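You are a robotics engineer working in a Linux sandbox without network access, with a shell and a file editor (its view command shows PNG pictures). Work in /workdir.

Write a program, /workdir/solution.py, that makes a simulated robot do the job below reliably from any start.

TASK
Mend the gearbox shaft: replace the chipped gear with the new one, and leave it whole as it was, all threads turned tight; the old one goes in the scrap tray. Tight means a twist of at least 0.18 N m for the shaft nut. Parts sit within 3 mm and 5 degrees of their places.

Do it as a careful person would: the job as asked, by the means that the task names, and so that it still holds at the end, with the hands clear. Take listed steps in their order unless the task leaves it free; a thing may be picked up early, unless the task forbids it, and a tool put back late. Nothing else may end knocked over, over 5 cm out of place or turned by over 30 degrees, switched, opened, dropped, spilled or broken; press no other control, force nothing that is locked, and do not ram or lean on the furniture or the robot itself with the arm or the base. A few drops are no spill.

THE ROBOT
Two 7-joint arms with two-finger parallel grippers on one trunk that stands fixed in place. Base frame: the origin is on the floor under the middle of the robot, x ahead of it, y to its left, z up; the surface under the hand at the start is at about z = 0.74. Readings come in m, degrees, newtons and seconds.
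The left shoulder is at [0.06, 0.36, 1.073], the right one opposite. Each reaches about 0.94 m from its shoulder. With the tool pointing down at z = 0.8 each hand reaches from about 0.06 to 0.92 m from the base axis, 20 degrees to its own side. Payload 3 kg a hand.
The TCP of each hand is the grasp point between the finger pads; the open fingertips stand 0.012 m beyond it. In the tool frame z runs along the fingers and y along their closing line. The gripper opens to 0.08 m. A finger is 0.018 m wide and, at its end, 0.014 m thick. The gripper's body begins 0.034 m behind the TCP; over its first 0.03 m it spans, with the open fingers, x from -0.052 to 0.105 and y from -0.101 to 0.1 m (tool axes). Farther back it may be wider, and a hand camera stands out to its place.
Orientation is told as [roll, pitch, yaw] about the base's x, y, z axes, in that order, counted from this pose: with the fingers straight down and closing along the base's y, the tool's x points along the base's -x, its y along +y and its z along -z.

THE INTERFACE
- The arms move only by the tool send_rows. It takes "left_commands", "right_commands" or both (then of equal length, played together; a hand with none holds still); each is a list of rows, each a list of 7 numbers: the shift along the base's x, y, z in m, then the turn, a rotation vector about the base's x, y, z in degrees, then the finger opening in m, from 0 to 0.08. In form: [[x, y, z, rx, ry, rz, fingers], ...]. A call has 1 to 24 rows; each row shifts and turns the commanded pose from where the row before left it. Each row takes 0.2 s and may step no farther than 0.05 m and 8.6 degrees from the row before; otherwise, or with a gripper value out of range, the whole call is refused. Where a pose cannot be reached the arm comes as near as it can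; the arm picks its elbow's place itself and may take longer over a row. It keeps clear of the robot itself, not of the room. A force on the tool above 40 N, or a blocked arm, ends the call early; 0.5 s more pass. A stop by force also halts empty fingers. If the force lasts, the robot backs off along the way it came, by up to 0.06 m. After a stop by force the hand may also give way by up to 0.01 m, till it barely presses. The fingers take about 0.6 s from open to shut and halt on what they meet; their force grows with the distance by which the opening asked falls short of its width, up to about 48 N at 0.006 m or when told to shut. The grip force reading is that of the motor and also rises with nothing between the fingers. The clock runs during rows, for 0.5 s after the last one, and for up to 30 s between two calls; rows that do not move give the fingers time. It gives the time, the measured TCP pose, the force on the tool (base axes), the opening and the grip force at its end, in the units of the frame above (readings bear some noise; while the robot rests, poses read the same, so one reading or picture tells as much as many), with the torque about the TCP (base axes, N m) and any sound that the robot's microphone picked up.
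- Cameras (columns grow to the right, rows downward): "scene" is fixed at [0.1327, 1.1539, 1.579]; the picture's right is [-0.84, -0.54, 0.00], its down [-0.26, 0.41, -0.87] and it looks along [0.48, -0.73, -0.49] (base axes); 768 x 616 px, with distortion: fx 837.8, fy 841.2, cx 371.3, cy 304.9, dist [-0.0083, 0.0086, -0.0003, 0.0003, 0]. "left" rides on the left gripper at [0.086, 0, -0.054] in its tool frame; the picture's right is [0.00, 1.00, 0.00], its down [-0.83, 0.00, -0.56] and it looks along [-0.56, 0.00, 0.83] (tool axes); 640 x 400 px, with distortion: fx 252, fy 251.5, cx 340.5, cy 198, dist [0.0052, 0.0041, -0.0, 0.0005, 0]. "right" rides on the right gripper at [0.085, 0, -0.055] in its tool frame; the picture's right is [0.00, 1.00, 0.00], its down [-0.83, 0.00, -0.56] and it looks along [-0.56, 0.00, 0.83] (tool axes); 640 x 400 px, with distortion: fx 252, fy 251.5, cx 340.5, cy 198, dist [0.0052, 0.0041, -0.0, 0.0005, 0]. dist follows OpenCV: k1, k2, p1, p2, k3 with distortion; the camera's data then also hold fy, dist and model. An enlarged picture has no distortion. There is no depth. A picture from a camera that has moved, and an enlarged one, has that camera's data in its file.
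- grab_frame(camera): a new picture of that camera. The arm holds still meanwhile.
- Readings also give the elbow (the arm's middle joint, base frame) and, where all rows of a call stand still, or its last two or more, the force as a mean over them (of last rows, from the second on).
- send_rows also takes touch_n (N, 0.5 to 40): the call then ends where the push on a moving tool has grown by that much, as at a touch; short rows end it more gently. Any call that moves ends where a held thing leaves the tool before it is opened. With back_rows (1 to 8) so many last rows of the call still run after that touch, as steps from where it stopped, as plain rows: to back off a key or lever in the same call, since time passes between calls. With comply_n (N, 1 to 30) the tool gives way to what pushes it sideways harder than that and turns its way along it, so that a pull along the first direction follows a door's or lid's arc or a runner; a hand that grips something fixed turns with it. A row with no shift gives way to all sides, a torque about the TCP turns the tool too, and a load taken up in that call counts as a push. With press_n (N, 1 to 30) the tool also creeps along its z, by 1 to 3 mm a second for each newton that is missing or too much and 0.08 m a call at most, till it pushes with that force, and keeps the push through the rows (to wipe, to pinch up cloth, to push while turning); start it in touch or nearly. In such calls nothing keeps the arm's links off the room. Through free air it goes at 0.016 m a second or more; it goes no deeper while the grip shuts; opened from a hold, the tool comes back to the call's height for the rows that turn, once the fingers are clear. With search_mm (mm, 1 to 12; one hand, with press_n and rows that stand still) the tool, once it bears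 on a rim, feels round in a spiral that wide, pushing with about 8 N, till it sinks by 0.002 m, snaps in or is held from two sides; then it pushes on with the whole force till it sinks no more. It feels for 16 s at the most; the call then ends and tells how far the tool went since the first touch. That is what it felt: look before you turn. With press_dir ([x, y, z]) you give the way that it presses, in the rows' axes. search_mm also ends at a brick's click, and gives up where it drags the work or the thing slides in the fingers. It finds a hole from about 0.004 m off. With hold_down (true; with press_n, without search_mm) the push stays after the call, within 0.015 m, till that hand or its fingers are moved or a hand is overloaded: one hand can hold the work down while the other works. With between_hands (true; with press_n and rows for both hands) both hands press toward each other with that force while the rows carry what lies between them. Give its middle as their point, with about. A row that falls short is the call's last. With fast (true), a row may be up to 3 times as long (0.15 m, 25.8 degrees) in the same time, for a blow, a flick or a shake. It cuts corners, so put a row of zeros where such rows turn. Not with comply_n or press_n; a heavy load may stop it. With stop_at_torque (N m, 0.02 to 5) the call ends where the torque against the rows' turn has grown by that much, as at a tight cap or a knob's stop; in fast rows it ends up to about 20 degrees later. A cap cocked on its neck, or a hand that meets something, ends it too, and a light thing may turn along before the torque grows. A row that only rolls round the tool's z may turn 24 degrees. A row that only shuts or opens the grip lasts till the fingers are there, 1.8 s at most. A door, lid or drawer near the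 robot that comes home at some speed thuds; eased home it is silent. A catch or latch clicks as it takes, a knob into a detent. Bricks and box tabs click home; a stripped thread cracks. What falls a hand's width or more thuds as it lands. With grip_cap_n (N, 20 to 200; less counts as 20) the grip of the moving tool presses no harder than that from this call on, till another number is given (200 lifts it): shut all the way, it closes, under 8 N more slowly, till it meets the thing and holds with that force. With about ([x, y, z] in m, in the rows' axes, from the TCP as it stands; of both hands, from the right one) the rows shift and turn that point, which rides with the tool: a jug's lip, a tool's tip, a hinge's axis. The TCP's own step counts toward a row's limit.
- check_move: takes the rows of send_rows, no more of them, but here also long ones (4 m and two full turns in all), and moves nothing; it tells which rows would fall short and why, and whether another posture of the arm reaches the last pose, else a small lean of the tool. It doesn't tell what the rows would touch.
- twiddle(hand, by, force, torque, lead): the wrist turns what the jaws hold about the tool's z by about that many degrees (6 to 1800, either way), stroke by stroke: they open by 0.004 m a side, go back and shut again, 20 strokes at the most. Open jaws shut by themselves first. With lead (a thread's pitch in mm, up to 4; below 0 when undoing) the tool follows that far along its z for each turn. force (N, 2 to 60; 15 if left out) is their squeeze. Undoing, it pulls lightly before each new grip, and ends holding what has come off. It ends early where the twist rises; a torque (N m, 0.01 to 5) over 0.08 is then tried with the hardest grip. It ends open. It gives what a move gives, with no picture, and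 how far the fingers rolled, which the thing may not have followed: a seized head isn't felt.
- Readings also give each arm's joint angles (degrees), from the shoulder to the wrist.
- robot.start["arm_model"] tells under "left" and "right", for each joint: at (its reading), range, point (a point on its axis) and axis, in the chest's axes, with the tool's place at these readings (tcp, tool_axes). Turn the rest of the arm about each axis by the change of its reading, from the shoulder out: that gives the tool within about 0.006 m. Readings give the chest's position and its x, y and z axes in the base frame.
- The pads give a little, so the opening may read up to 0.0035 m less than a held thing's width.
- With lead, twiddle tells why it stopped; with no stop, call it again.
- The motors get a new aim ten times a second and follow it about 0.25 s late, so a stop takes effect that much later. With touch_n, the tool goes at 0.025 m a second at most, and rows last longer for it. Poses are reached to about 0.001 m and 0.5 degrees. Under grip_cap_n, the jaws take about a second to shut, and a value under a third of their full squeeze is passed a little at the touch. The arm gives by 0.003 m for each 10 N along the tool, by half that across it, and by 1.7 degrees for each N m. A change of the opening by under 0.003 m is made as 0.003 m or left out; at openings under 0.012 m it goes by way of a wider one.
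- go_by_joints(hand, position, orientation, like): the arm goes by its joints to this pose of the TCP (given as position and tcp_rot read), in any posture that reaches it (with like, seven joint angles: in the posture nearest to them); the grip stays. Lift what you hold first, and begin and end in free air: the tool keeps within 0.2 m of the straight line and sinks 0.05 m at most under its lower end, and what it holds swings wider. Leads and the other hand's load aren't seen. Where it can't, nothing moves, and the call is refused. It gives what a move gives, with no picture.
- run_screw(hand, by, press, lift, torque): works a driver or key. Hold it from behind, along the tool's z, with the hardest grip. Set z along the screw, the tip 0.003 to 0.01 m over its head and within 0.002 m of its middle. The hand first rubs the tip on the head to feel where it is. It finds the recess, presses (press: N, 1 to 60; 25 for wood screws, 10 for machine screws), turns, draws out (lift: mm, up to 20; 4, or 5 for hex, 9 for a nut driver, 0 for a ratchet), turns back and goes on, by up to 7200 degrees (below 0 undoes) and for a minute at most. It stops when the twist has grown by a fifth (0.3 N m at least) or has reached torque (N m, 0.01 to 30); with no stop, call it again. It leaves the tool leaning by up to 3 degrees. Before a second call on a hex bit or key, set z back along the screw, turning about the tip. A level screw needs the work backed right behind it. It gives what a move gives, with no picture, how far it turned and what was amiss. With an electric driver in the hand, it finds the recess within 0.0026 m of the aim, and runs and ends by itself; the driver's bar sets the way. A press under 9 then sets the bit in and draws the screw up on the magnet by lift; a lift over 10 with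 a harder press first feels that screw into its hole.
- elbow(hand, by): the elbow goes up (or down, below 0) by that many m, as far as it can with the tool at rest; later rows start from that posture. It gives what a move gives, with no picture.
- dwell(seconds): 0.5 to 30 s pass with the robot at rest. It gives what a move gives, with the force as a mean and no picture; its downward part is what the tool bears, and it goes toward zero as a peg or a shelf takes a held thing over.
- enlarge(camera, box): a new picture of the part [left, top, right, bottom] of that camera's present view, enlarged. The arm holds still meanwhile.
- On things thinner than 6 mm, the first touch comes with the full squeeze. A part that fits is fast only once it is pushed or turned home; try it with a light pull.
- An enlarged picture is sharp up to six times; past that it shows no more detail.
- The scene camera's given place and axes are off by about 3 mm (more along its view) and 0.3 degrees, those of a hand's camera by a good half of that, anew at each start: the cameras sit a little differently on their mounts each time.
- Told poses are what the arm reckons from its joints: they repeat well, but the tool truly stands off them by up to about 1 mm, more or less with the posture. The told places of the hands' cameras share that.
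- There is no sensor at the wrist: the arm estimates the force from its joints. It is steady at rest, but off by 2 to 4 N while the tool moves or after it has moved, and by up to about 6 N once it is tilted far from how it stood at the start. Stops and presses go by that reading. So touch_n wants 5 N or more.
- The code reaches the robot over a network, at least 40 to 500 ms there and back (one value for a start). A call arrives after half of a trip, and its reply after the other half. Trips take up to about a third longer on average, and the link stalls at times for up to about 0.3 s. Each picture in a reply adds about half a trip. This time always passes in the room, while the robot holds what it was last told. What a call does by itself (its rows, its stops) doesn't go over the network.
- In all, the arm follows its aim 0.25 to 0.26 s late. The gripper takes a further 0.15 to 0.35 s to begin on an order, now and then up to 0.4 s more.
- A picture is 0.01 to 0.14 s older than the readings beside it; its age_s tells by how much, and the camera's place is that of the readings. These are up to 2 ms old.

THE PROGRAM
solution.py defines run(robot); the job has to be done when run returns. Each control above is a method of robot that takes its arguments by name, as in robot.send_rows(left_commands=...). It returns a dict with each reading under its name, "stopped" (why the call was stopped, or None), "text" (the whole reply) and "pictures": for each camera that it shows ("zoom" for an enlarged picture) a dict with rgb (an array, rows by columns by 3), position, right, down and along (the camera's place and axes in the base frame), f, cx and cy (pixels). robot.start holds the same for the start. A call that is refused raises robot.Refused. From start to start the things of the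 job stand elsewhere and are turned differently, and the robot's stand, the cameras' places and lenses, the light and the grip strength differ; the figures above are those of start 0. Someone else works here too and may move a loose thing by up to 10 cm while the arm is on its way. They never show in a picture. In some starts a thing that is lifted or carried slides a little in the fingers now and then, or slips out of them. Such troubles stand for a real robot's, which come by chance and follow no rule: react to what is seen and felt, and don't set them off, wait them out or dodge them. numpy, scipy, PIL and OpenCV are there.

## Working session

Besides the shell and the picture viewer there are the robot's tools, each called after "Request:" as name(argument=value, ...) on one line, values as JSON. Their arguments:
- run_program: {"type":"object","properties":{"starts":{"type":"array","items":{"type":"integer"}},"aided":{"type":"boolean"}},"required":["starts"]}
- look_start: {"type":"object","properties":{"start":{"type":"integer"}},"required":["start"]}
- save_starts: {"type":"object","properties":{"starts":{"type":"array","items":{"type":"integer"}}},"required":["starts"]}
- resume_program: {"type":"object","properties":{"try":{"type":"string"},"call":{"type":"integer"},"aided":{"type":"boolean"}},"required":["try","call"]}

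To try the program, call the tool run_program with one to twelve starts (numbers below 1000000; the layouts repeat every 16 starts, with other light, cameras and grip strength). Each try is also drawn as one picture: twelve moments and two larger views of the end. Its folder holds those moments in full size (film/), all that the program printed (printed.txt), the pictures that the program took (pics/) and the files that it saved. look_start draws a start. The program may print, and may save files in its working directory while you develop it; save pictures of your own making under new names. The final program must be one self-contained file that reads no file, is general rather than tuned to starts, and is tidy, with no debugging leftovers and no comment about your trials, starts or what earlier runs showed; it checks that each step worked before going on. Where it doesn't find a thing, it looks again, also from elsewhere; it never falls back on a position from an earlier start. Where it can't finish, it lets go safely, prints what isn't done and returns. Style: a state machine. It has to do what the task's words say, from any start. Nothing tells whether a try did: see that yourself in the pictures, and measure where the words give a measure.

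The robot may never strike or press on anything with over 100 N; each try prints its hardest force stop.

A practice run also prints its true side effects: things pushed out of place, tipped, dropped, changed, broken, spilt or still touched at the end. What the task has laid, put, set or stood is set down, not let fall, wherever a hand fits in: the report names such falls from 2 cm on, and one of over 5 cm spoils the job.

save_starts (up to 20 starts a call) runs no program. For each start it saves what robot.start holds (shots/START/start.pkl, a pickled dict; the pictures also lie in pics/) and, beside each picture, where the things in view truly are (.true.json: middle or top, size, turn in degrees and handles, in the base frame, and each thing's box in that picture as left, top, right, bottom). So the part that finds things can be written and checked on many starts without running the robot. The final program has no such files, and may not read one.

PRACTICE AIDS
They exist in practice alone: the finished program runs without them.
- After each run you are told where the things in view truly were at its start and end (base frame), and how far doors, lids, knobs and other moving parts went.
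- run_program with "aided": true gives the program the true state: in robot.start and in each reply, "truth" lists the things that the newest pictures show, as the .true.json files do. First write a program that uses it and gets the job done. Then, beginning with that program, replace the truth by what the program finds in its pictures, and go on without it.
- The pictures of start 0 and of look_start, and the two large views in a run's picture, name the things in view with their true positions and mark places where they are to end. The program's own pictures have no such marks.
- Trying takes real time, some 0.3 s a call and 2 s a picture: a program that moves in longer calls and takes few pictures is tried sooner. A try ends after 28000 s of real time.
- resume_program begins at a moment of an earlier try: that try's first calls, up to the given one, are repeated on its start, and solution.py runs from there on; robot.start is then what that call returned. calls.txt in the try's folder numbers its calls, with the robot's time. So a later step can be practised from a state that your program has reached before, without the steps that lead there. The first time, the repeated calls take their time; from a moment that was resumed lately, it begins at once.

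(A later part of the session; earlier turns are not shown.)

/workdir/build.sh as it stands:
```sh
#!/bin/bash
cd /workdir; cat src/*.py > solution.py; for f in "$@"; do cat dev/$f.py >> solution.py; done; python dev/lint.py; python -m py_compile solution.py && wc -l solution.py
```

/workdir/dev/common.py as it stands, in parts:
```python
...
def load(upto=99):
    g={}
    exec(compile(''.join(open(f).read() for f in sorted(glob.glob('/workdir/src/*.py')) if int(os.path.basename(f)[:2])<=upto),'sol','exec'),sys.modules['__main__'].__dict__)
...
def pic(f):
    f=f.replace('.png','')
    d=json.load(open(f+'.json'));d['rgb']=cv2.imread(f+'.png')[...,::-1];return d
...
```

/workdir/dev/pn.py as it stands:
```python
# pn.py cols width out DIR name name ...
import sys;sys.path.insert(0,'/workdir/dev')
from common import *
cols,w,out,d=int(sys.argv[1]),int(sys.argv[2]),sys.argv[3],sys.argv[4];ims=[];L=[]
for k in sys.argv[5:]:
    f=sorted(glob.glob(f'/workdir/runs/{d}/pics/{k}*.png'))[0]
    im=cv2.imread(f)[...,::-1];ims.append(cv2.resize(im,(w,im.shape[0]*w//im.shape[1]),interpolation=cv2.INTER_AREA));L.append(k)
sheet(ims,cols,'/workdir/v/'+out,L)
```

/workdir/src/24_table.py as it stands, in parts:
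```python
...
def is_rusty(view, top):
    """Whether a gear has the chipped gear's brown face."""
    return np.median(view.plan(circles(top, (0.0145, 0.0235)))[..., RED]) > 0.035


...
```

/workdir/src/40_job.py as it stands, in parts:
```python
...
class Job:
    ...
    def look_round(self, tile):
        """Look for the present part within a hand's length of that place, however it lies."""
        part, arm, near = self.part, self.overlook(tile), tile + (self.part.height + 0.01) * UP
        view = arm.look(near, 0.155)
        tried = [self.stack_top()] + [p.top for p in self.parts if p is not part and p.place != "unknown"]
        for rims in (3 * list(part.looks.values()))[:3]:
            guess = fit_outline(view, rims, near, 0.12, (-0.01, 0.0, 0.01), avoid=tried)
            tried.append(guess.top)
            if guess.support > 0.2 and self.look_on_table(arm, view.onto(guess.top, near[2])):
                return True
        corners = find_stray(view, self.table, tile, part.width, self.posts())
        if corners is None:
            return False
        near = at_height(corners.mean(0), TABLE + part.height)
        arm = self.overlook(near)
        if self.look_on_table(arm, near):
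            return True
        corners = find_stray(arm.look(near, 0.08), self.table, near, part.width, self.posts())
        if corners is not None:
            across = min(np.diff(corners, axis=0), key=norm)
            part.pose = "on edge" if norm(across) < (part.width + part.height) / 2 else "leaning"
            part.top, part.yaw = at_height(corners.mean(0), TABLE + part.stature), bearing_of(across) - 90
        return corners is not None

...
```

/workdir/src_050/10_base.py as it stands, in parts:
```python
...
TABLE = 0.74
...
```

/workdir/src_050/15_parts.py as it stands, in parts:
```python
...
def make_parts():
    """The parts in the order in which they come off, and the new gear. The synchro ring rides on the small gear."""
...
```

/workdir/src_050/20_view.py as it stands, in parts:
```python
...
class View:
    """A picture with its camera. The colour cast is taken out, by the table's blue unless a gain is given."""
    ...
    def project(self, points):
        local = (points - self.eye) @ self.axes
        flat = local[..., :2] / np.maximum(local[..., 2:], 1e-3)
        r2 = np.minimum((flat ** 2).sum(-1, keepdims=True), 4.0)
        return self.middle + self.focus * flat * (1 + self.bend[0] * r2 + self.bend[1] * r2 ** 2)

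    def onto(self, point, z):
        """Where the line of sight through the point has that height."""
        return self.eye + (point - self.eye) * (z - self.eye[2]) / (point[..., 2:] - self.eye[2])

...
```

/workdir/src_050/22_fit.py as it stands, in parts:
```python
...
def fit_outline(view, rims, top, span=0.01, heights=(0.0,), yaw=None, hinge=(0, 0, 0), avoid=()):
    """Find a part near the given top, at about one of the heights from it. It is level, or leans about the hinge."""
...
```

```bash
cd /workdir; cat src/24_table.py; sed -n 288,460p src/40_job.py
```

```text
def is_red(plan):
    return (plan[..., RED] > 0.1) & (plan[..., BRASS] < 0.2 * plan[..., RED])


def is_orange(plan):
    return (plan[..., RED] > 0.08) & (plan[..., BRASS] > 0.25 * plan[..., RED])


def is_rusty(view, top):
    """Whether a gear has the chipped gear's brown face."""
    return np.median(view.plan(circles(top, (0.0145, 0.0235)))[..., RED]) > 0.035


def wears_ring(view, top):
    """Whether the synchro ring is on a gear; some of its brass shows even in glare."""
    return np.median(view.plan(circles(top, np.linspace(0.019, 0.025, 13)))[..., BRASS].max(1)) > 0.1


def hub_yaw(view, top):
    """The turn of the hub, from its three dark keys."""
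    rgb, _ = view.sample(circles(top - 0.003 * UP, np.linspace(0.0218, 0.0235, 5), 0.5))
    light = tones(rgb)[..., LIGHT].mean(1)
    dip = ndimage.uniform_filter1d(light, 60, mode="wrap") - ndimage.uniform_filter1d(light, 29, mode="wrap")
    return 0.5 * dip.reshape(3, -1).sum(0).argmax()


def patches(mask):
    """The connected parts of a mask, the largest first."""
    labels, _ = ndimage.label(ndimage.binary_opening(ndimage.binary_closing(mask, iterations=2)))
    return [labels == label for label in 1 + np.argsort(-np.bincount(labels.ravel())[1:])[:6]]


def corners_of(points):
    """The smallest rectangle round level points."""
    return np.c_[cv2.boxPoints(cv2.minAreaRect(np.float32(points[:, :2]))), np.full(4, points[0, 2])]


def find_plate(view, shaft):
    """The corners of the shaft's orange foot plate, if the picture shows it."""
    points = grid(shaft - 0.08, shaft + 0.08, 0.002, TABLE + 0.008)
    cells = is_orange(view.plan(points)) & (norm((points - shaft)[..., :2]) < 0.08)
    return corners_of(points[cells]) if cells.sum() > 300 else None


def find_tray(view, near):
    """The corners of the red tray's rim, if the picture shows it."""
    points = grid(near - 0.4, near + 0.4, 0.002, TABLE + 0.03)
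    for cells in patches(is_red(view.plan(points))):
        corners = corners_of(points[cells])
        if cells.sum() > 1500 and all(0.1 < side < 0.17 for side in norm(np.diff(corners, axis=0))):
            return corners
    return None


def find_stray(view, table, near, width, posts):
    """The outline's corners of a thing of that width, on the table or in the tray, that is none of the posts."""
    points = grid(near - 0.13, near + 0.13, 0.001, TABLE + width / 2)
    plan = view.plan(points)
    blue = plan[..., BLUE] >= min(0.09, plan[..., BLUE].max())
    ground = blue & (plan[..., LIGHT] > np.median(plan[blue, LIGHT]) - 0.2) | is_red(plan) & (plan[..., RED] > 0.22)
    known = np.uint8(table.margin(view.onto(points, TABLE)) < 0.005)
    for x, y, radius, top in posts:
        ends = (view.onto(np.array([[x, y, TABLE], [x, y, top]]), points[0, 0, 2]) - points[0, 0]) / 0.001
        cv2.line(known, *ends[:, 1::-1].astype(int).tolist(), 1, int(2200 * radius) + 8)
    for cells in patches(~ground & (known == 0)):
        corners = corners_of(points[cells])
        short, long = sorted(norm(np.diff(corners[:3], axis=0)))
        whole, is_ring = abs(points[cells] - near)[:, :2].max() < 0.125, np.median(plan[cells, BRASS]) > 0.14
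        if whole and not is_ring and 0.85 < long / width < 1.3 and short > 0.005:
            return corners
    return None


class Table:
    """A plan of the table top, from several pictures."""
    STEP = 0.005

    def __init__(self, views):
        self.points = grid(*WORKSPACE, self.STEP, TABLE)
        plans = np.array([view.plan(self.points) for view in views])
        blue = (plans[..., BLUE] > 0.1) & (plans[..., LIGHT] > 1.03)
        labels, _ = ndimage.label(ndimage.binary_opening(blue.sum(0) >= 2, iterations=2))
        self.bare = labels == np.bincount(labels[labels > 0], minlength=2)[1:].argmax() + 1
        self.glimpsed = (plans[..., BLUE] > 0.1).any(0)
        self.orange, self.red = (test(plans).sum(0) / plans.any(-1).sum(0).clip(1) for test in (is_orange, is_red))

    def places_of(self, colour):
        """The likeliest places of the orange foot plate or the red tray: that colour, with bare table round it."""
        near, wide = (ndimage.uniform_filter(self.bare * 1.0, n) * n * n for n in (27, 39))
        score = ndimage.uniform_filter(colour, 23) * (wide - near)
        for _ in range(3):
            best = self.points.reshape(-1, 3)[score.argmax()]
            score[norm(self.points - best) < 0.08] = 0
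            yield best

    def clear(self, outline):
        """Take a thing off the plan that is known by itself, and with it what it hid in some of the pictures."""
        cells = np.int32(np.rint((outline - self.points[0, 0])[:, 1::-1] / self.STEP))
        away = ndimage.distance_transform_edt(cv2.fillConvexPoly(np.ones(self.bare.shape), cells, 0)) * self.STEP
        self.bare |= (away < 0.011) | (away < 0.04) & self.glimpsed

    def is_open(self, places):
        """Whether a part may lie there: on the table, and not where something large is, such as the leaflet."""
        return self.extent(self.extent(~self.bare, self.points) < 0.045, places) > 0.045

    def loose_thing(self):
        """The place of the largest thing on the plan that may be a part."""
        return self.points.reshape(-1, 3)[(self.extent(~self.bare & self.is_open(self.points), self.points)).argmax()]

    def block(self, centre, radius):
        self.bare &= norm((self.points - centre)[..., :2]) > radius

    def extent(self, cells, places):
        """How far those cells of the plan extend round each of the places."""
        index = (places - self.points[0, 0]).reshape(-1, 3)[:, :2].T / self.STEP
        extents = ndimage.map_coordinates(ndimage.distance_transform_edt(cells) * self.STEP, index, order=1)
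        return extents.reshape(places.shape[:-1])

    def margin(self, places):
        return self.extent(self.bare, places)

    def posts(self):
        """What else stands on the table, such as the leaflet, taken to rise steeply from its outline."""
        hidden = ~self.bare & np.maximum.accumulate(self.bare, axis=0)
        depth = ndimage.distance_transform_edt(hidden)[::3, ::3] * self.STEP
        edge = (depth > 0.006) & (depth < 0.13)
        return [(x, y, 0.008, TABLE + 2.2 * d) for (x, y, _), d in zip(self.points[::3, ::3][edge], depth[edge])]


        slides = clear > min(-0.002, clear[::rays.shape[1]].max() - 0.004)
        hooks, rooms = [], []
        for arm, tilts, side in itertools.product(self.arms, np.array_split(TILTS, 6), (1, -1)):
            hook = self.best_grip(part.top, [(arm, tilts)], opening=0.08, hook=side, least=TIGHT_GAP)
            if hook:
                room = arm.model.room(part.top + hook.offset + ways, hook.azimuth * ones, hook.tilt * ones, 0.08, posts)
                hooks.append(hook)
                rooms.append(np.minimum.accumulate((room * slides).reshape(rays.shape[:2]), axis=1).ravel())
        passable = np.max(rooms + [0 * ones], axis=0) > TIGHT_GAP
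        if not passable.any():
            return None
        ways, rooms = ways[passable], np.array(rooms)[:, passable]
        safety = np.minimum(rooms, [[hook.merit] for hook in hooks])
        merit = self.drag_merit(ways, clear[passable]) + 9 * safety.clip(max=SAFE_GAP) + safety + (rooms > TIGHT_GAP)
        i, j = np.unravel_index(merit.argmax(), merit.shape)
        return hooks[i], ways[j]

    def drag_merit(self, ways, clear):
        """How well the present part lies after each of these shifts, given its gap to other things there."""
        part = self.part
        ends = at_height(part.top, TABLE + part.stature) + ways
        uses = itertools.product(self.arms, (10, 40, 100), TILTS[:-3:3])
        ease = np.max([self.room_to_grip(ends, *use) for use in uses], axis=0).clip(-0.02, 0.022)
        openness = np.minimum(clear, self.table.margin(ends) - 0.02).clip(max=0.06)
        merit = 8 * ease + openness - 0.3 * abs(self.main.model.reach(ends) - 0.75) - 0.1 * norm(ways)
        if part.pose == "on edge":      # it is to tip over rather than roll
            merit -= abs(ways @ heading(part.yaw))
        return merit + part.awry * norm(ways).clip(max=0.05)

    def tray_grip(self, uses=None):
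        top = at_height(self.tray.mean(0), TABLE + 0.004 + self.part.height)
        return top, self.best_grip(top, uses, opening=self.part.width + 0.006, least=0.003)

    def final_hold(self):
        """The arm and tilt with which the present part gets to where it belongs."""
        if self.part is not self.old:
            return self.main, self.work_tilt
        _, grip = self.tray_grip()
        if not grip:
            raise Setback("the scrap tray is out of reach")
        return grip.arm, grip.tilt

    def free_spot(self, then, swing):
        """A place for the held part, where it can be taken up again with each arm and tilt listed in then.

        Parts that come off first go farthest, so that none is carried over another.
        """
        part, held = self.part, self.held
        spots = grid((0.5, -0.8), (1.0, 0.8), 0.015, TABLE + part.stature).reshape(-1, 3)
        spots = spots[self.table.margin(spots) > 0.06]
        others = [(p.top, SPACING) for p in self.parts if p.place == "table" or p.awry]
        for centre, distance in others + [(self.shaft, 0.15), (self.tray.mean(0), 0.145)]:
            spots = spots[norm((spots - centre)[:, :2]) > distance]
        for arm, tilt in [(held.arm, held.tilt), *then]:
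            if len(spots):
                spots = spots[self.room_to_grip(spots, arm, swing, tilt) > SAFE_GAP + 0.004]
        if not len(spots):
            raise Setback(f"there is no room to set the {part.name} down")
        between_arms = self.main.side * (spots - self.shaft)[:, 1] < 0
        is_gear = part in (self.old, self.new)
        unwanted = ~between_arms if is_gear else between_arms | (norm(spots - self.new.top) < 0.16)
        unwanted |= held.arm.model.reach(spots) > 0.79
        spots = spots[np.argsort(norm(spots - self.shaft) + 0.3 * unwanted)]
        for _ in range((sum(p.place == "shaft" for p in self.parts) - 1) * (self.old.place == "shaft")):
            farther = spots[norm(spots - spots[0]) > SPACING]
            spots = farther if len(farther) else spots
        return spots[0]

    # ---- handling

    def grasp(self, grip, top):
        """Sink round the present part from above and shut the fingers on it."""
        arm, part, place = grip.arm, self.part, top + grip.offset
        arm.move(at_height(place, arm.aim[2]), grip.azimuth, grip.tilt, min(arm.jaws, part.gape))
        if arm.feel_down(place[2], step=0.005) > 0.004:
            raise Setback(f"the fingers met something above the {part.name}")
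        arm.settle(place)
        arm.move(jaws=0.0)
        part.place, self.held = "hand", grip
        self.check_hold()

    def carry(self, top, azimuth):
        """Bring the held part's top to that place, keeping as low as the things on the way allow."""
        held, arm, posts = self.held, self.held.arm, self.posts()
        held.offset = turn(UP, azimuth - arm.azimuth) @ held.offset
        goal = (top + held.offset, azimuth, held.tilt, 0.0)
        way = [arm.waypoint] + arm.arc(arm.waypoint, (at_height(goal[0], arm.aim[2]), *goal[1:]), 0.025)
        levels = np.linspace(arm.CRUISE, TABLE + 0.06, 8)
        places, azimuths, tilts = (np.array(column) for column in zip(
            *((at_height(place, z), a, t) for z in levels[1:] for place, a, t, _ in way)))
        room = np.minimum(arm.model.room(places, azimuths, tilts, self.part.width, posts),
                          arm.model.gap((places - held.offset)[:, None], self.part.width / 2, posts))
        heights = levels[(room > 0.02).reshape(-1, len(way)).cumprod(0).sum(0)]
        steps = np.arange(len(way))
        heights = (heights - 0.035 * abs(steps[:, None] - steps)).max(1)
        way = [(at_height(place, z), *rest) for (place, *rest), z in zip(way, heights)]
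        arrived = arm.follow(arm.arc(arm.waypoint, way[0]) + way[1:] + arm.arc(way[-1], goal, 0.02))
        self.check_hold()
        if not arrived:
            raise Setback(f"the {self.part.name} has not got to its place")

    def set_down(self, top, azimuth, play=0.02):
        arm, part = self.held.arm, self.part
        self.carry(top + 0.035 * UP, azimuth)
        if part.rims:
            self.look_in_hand()
        goal = top + self.held.offset
        arm.settle(at_height(goal, arm.position[2]), 0.002)
        gap = arm.feel_down(goal[2] - 0.006, step=0.004) - 0.006
        self.check_hold()
        if gap > 0.006:
            self.table.block(top, 0.02)
            raise Setback(f"something is in the way under the {part.name}")
        arm.let_go(part.width + play)
        part.place, part.top, self.held = "table", top, None
        arm.to_height(arm.CRUISE)

    def set_aside(self, then=(), swing=Arm.SWING):
        spot = self.free_spot(then, swing)
        self.set_down(spot, self.held.arm.facing(spot, swing))

    def sink_on(self, z, leeway):
        """Sink the hand to that height, rubbing the held part round where it catches. True if it gets there."""
        for _ in range(3):
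            gap = self.held.arm.feel_down(z - 0.004) - 0.004
            self.check_hold()
            if gap < leeway:
                return True
            self.held.arm.feel_round()
        return False

    def free_hands(self):
        """Lower whatever is held onto what is under it, let go, and rise."""
        if self.held and self.held.arm.opening > 0.004 and self.held.arm.squeeze > 5:
            self.held.arm.feel_down(min(self.held.arm.aim[2], TABLE + 0.014), step=0.005)
        self.held = None
        for arm in self.arms:
            if arm.aim[2] < arm.CRUISE + 0.01:
                arm.let_go(max(self.part.gape, arm.opening + 0.01))
                arm.to_height(arm.CRUISE, step=0.01)

    def stroke(self, way):
        """The longest turn by whole flats of the nut that the wrist has room for."""
        return way * 60 * ((way * (self.main.facing(self.shaft, 135) - self.main.azimuth) + 150) // 60)

    def grasp_nut(self, way):
        """Take the nut on the shaft from above, with the wrist wound back for turning it that way."""
        arm = self.main
        azimuth = self.work_azimuth + wrap(self.nut.yaw + 90 - self.work_azimuth, 60)
        arm.travel(self.shaft, azimuth, 0.0, self.nut.gape)
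        arm.follow(arm.roll(self.stroke(-way), 0.0, self.nut.gape))
        grip = Grip(arm, arm.azimuth, 0.0, self.nut.grip_offset(arm.azimuth, 0.0))
        self.grasp(grip, at_height(self.shaft, self.nut.top[2]))

    def regrip_nut(self, way):
        arm = self.main
        height = max(self.nut.top[2], self.seat(self.nut)[2]) + self.nut.grip_offset(0.0, 0.0)[2]
        turn_back = arm.roll(self.stroke(-way), 0.0, arm.jaws)
        arm.follow([(at_height(self.shaft, height), *rest) for _, *rest in turn_back])
        arm.move(jaws=0.0)
        self.check_hold()

    # ---- states

    def survey(self):
        """Map the table and find the shaft and the tray."""
        views = [View(picture) for picture in self.robot.start["pictures"].values()]
        for x in (0.78, 0.66):
            views += [self.overlook(np.array([x, y, TABLE])).frame() for y in (-0.15, 0.5)]
            table = Table(views)
            for plate in table.places_of(table.orange):
                arm, top = self.overlook(plate), plate + self.bearing.seat * UP
                seen = fit_outline(arm.look(top, 0.06), [SEAL], top, 0.035)
```

```bash
cd /workdir; grep -n -E "enlarge|grab" runs/051_start75011/calls.txt | awk '{print $1,$4}' | tr '\n' ' '; echo; sed -n '/def look/,/^$/p;/def frame/,/^$/p;/def overlook/,/^$/p' src/35_arm.py
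cat > dev/t11.py <<'E'
import sys;sys.path.insert(0,'/workdir/dev')
from common import *
load(24)
d='/workdir/runs/051_start75011/pics/'
g=View(pic(d+'198_right')).gain
old=make_parts()[5]
true=np.array([0.821,-0.135,0.766])
for k in ('200','203','206','209'):
    v=View(pic(d+k+'_zoom'),gain=g)
    for pose,rims in old.looks.items():
        near=true+[0.002,0.01,0.006]
        s=fit_outline(v,rims,near,0.12,(-0.01,0,0.01))
        s2=fit_outline(v,rims,true,0.01,(-0.01,0,0.01))
        print(k,pose,s.top,round(s.support,2),round(s.weakest,2),'|',s2.top,round(s2.support,2),round(s2.weakest,2),is_rusty(v,s2.top))
E
python dev/t11.py
```

```text
4:4 grab_frame 7:7 grab_frame 9:9 enlarge 10:10 grab_frame 13:13 grab_frame 16:16 enlarge 18:18 enlarge 20:20 enlarge 22:22 enlarge 24:24 enlarge 25:25 enlarge 27:27 enlarge 79:79 enlarge 93:93 enlarge 98:98 enlarge 106:106 enlarge 117:117 enlarge 128:128 enlarge 140:140 enlarge 148:148 enlarge 149:149 enlarge 155:155 enlarge 161:161 grab_frame 163:163 enlarge 165:165 enlarge 168:168 enlarge 170:170 enlarge 172:172 enlarge 175:175 enlarge 177:177 enlarge 180:180 enlarge 182:182 enlarge 184:184 enlarge 186:186 enlarge 188:188 enlarge 190:190 enlarge 192:192 enlarge 194:194 enlarge 201:201 enlarge 207:207 enlarge 208:208 enlarge 211:211 enlarge 217:217 enlarge 224:224 enlarge 226:226 enlarge 231:231 grab_frame 234:234 enlarge 235:235 enlarge 238:238 enlarge 244:244 enlarge 252:252 enlarge 259:259 enlarge 267:267 enlarge 273:273 enlarge 281:281 enlarge 287:287 enlarge 294:294 enlarge 301:301 enlarge 310:310 enlarge 313:313 enlarge 321:321 enlarge 371:371 enlarge 
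    def overlook(self, point):
        """Bring the camera high above a point of the table; it looks straight down at all but the nearest."""
        bearing, distance = self.model.bearing(point), self.model.reach(point)
        reach = np.interp(distance, (0.55, 0.72, 0.82), (0.63, 0.68, 0.78))
        tilt = np.interp(distance, (0.4, 0.72), (0.0, 34.0))
        place = at_height(self.model.shoulder + reach * heading(bearing), TABLE + 0.32)
        self.travel(place, self.facing(point, 10), tilt, 0.08)

    def frame(self):
        self.lens = View(self.robot.grab_frame(camera=self.hand)["pictures"][self.hand], self.axes @ self.mount_error)
        return self.lens

    def look(self, centre, radius):
        """An enlarged picture of a level circle."""
        lens = copy.copy(self.lens)
        lens.eye, lens.axes = self.position + self.axes @ (self.mount[0] + self.mount_error), self.axes @ self.mount[1]
        pixels = lens.project(centre + radius * heading(np.arange(0, 360, 15.0)))
        low = np.clip(pixels.min(0), 0, lens.size - 60)
        high = np.clip(pixels.max(0), low + 50, lens.size)
        reply = self.robot.enlarge(camera=self.hand, box=[int(v) for v in (*low, *high)])
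        return View(reply["pictures"]["zoom"], self.axes @ self.mount_error, lens.gain)

200 flat [ 0.8179 -0.1385  0.7508] 0.2 0.12 | [ 0.8174 -0.1383  0.769 ] 0.17 0.12 True
200 cone up [ 0.8175 -0.1383  0.7777] 0.18 0.14 | [ 0.8177 -0.1382  0.7781] 0.18 0.14 True
203 flat [ 0.8171 -0.1398  0.7691] 0.27 0.25 | [ 0.8189 -0.1389  0.7753] 0.26 0.12 True
203 cone up [ 0.8176 -0.1367  0.7628] 0.32 0.23 | [ 0.8165 -0.1352  0.7529] 0.29 0.21 True
206 flat [ 0.8229 -0.1314  0.7686] 0.21 0.2 | [ 0.8228 -0.1309  0.7698] 0.24 0.2 True
206 cone up [ 0.8238 -0.1328  0.7681] 0.21 0.14 | [ 0.8227 -0.1354  0.7594] 0.23 0.21 True
209 flat [ 0.824  -0.1355  0.7597] 0.26 0.23 | [ 0.8219 -0.1367  0.7662] 0.29 0.25 True
209 cone up [ 0.8184 -0.1368  0.778 ] 0.57 0.25 | [ 0.8201 -0.1345  0.7701] 0.29 0.2 True
```

```bash
cd /workdir; cat > dev/t12.py <<'E'
import sys;sys.path.insert(0,'/workdir/dev')
from common import *
load(24)
from multiprocessing import Pool
d='/workdir/runs/051_start75011/pics/'
g=View(pic(d+'198_right')).gain
P=make_parts()
def one(a):
    k,i=a;p=P[i]
    v=View(pic(d+k+'_zoom'),gain=g)
    c=v.eye+v.axes@np.r_[(v.size/2-v.middle)/v.focus,1]
    near=v.onto(c,TABLE+p.height+0.01)
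    out=[];tried=[]
    for rims in (3*list(p.looks.values()))[:2]:
        s=fit_outline(v,rims,near,0.12,(-0.01,0,0.01),avoid=tried);tried.append(s.top)
        out.append(f'{np.round(v.project(s.top)/v.size,2)} {s.support:.2f}')
    return k,p.name,out
with Pool(6) as pool:
    for r in pool.imap(one,[(k,i) for k in ('217','220','223','225','227') for i in (0,1,2,3,4,6)]):print(*r)
E
time python dev/t12.py; python dev/pn.py 3 500 b.png 051_start75011 200 217 220 223 225 227
```

```text
217 shaft nut ['[0.52 0.08] 0.08', '[0.57 0.09] 0.08']
217 ball bearing ['[0.58 0.81] 0.00', '[0.55 0.14] 0.00']
217 synchro hub ['[0.59 0.04] 0.07', '[0.55 0.09] 0.09']
217 small gear ['[0.54 0.18] 0.00', '[0.63 0.19] 0.08']
217 spacer ['[0.56 0.06] 0.07', '[0.64 0.57] 0.00']
217 new gear ['[0.54 0.78] 0.06', '[0.56 0.03] 0.06']
220 shaft nut ['[0.25 0.3 ] 0.27', '[0.6 0.8] 0.26']
220 ball bearing ['[0.26 0.29] 0.18', '[0.48 0.68] 0.13']
220 synchro hub ['[0.66 0.44] 0.32', '[0.58 0.82] 0.35']
220 small gear ['[0.66 0.84] 0.07', '[0.66 0.44] 0.12']
220 spacer ['[0.58 0.82] 0.16', '[0.57 0.75] 0.12']
220 new gear ['[0.66 0.45] 0.30', '[0.58 0.82] 0.19']
223 shaft nut ['[0.33 0.71] 0.30', '[0.53 0.64] 0.34']
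223 ball bearing ['[0.33 0.71] 0.77', '[0.47 0.27] 0.12']
223 synchro hub ['[0.55 0.14] 0.57', '[0.33 0.71] 0.22']
223 small gear ['[0.61 0.27] 0.06', '[0.55 0.14] 0.20']
223 spacer ['[0.53 0.64] 0.48', '[0.57 0.1 ] 0.27']
223 new gear ['[0.55 0.15] 0.20', '[0.46 0.25] 0.12']
225 shaft nut ['[0.43 0.8 ] 0.30', '[0.7  0.35] 0.38']
225 ball bearing ['[0.71 0.35] 0.22', '[0.59 0.61] 0.01']
225 synchro hub ['[0.6  0.63] 0.51', '[0.55 0.19] 0.28']
225 small gear ['[0.6  0.63] 0.28', '[0.69 0.38] 0.12']
225 spacer ['[0.7  0.35] 0.23', '[0.59 0.63] 0.17']
225 new gear ['[0.6  0.63] 0.20', '[0.75 0.35] 0.10']
227 shaft nut ['[0.52 0.21] 0.38', '[0.67 0.76] 0.35']
227 ball bearing ['[0.67 0.76] 0.80', '[0.64 0.85] 0.09']
227 synchro hub ['[0.5  0.56] 0.46', '[0.68 0.76] 0.16']
227 small gear ['[0.51 0.21] 0.00', '[0.67 0.79] 0.12']
227 spacer ['[0.48 0.6 ] 0.10', '[0.51 0.51] 0.11']
227 new gear ['[0.5  0.55] 0.16', '[0.67 0.73] 0.07']
real	0m31.313s
user	0m55.850s
sys	0m2.308s
```

View /workdir/v/b.png

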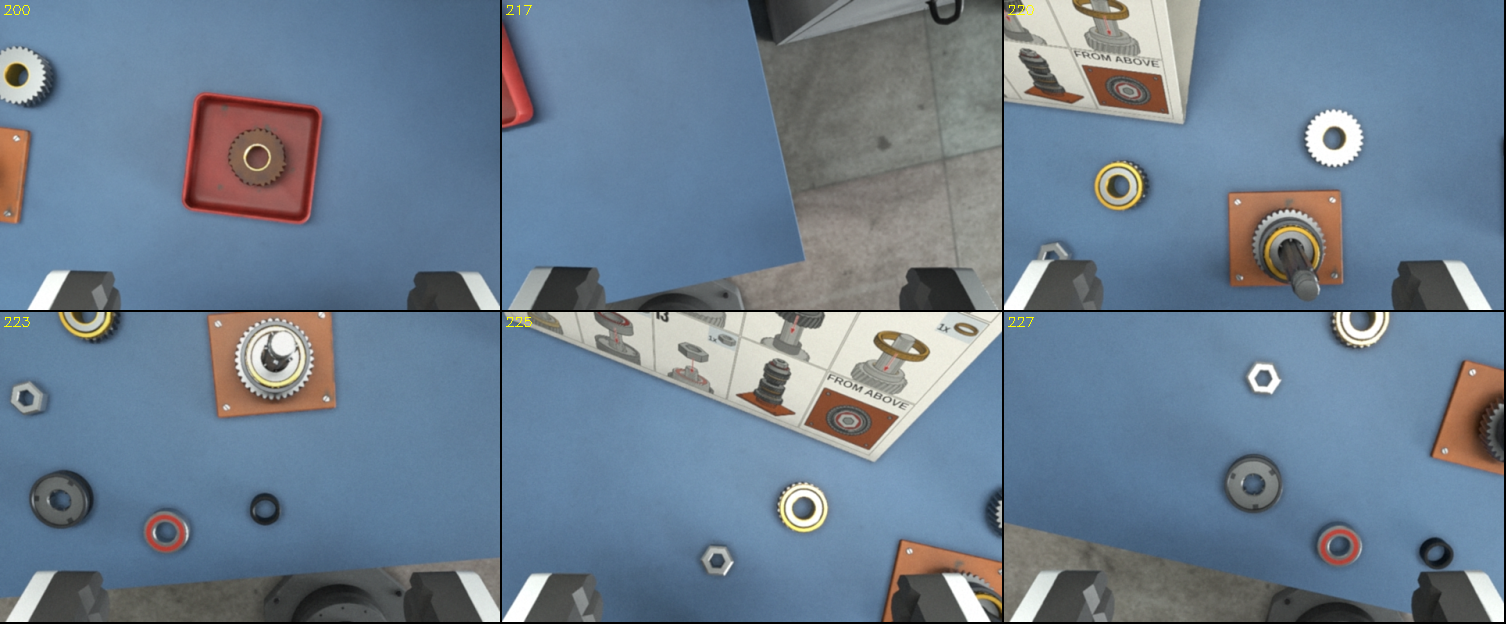

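```bash
cd /workdir; cp solution.py dev/solution_051.py; sed -i 's/if guess.support > 0.2 and self.look_on_table/if guess.support > 0.1 and self.look_on_table/' src/40_job.py; ./build.sh; diff solution.py dev/solution_051.py; wc -l solution.py; grep -n -E "open\(|truth|pickle|log\.txt" solution.py
```

```text
1467 solution.py
915c915
<             if guess.support > 0.1 and self.look_on_table(arm, view.onto(guess.top, near[2])):
---
>             if guess.support > 0.2 and self.look_on_table(arm, view.onto(guess.top, near[2])):
1467 solution.py
414:    def is_open(self, places):
420:        return self.points.reshape(-1, 3)[(self.extent(~self.bare & self.is_open(self.points), self.points)).argmax()]
874:        if norm((sight - self.shaft)[:, :2]).min() < 0.03 or not self.table.is_open(seen.top):
```

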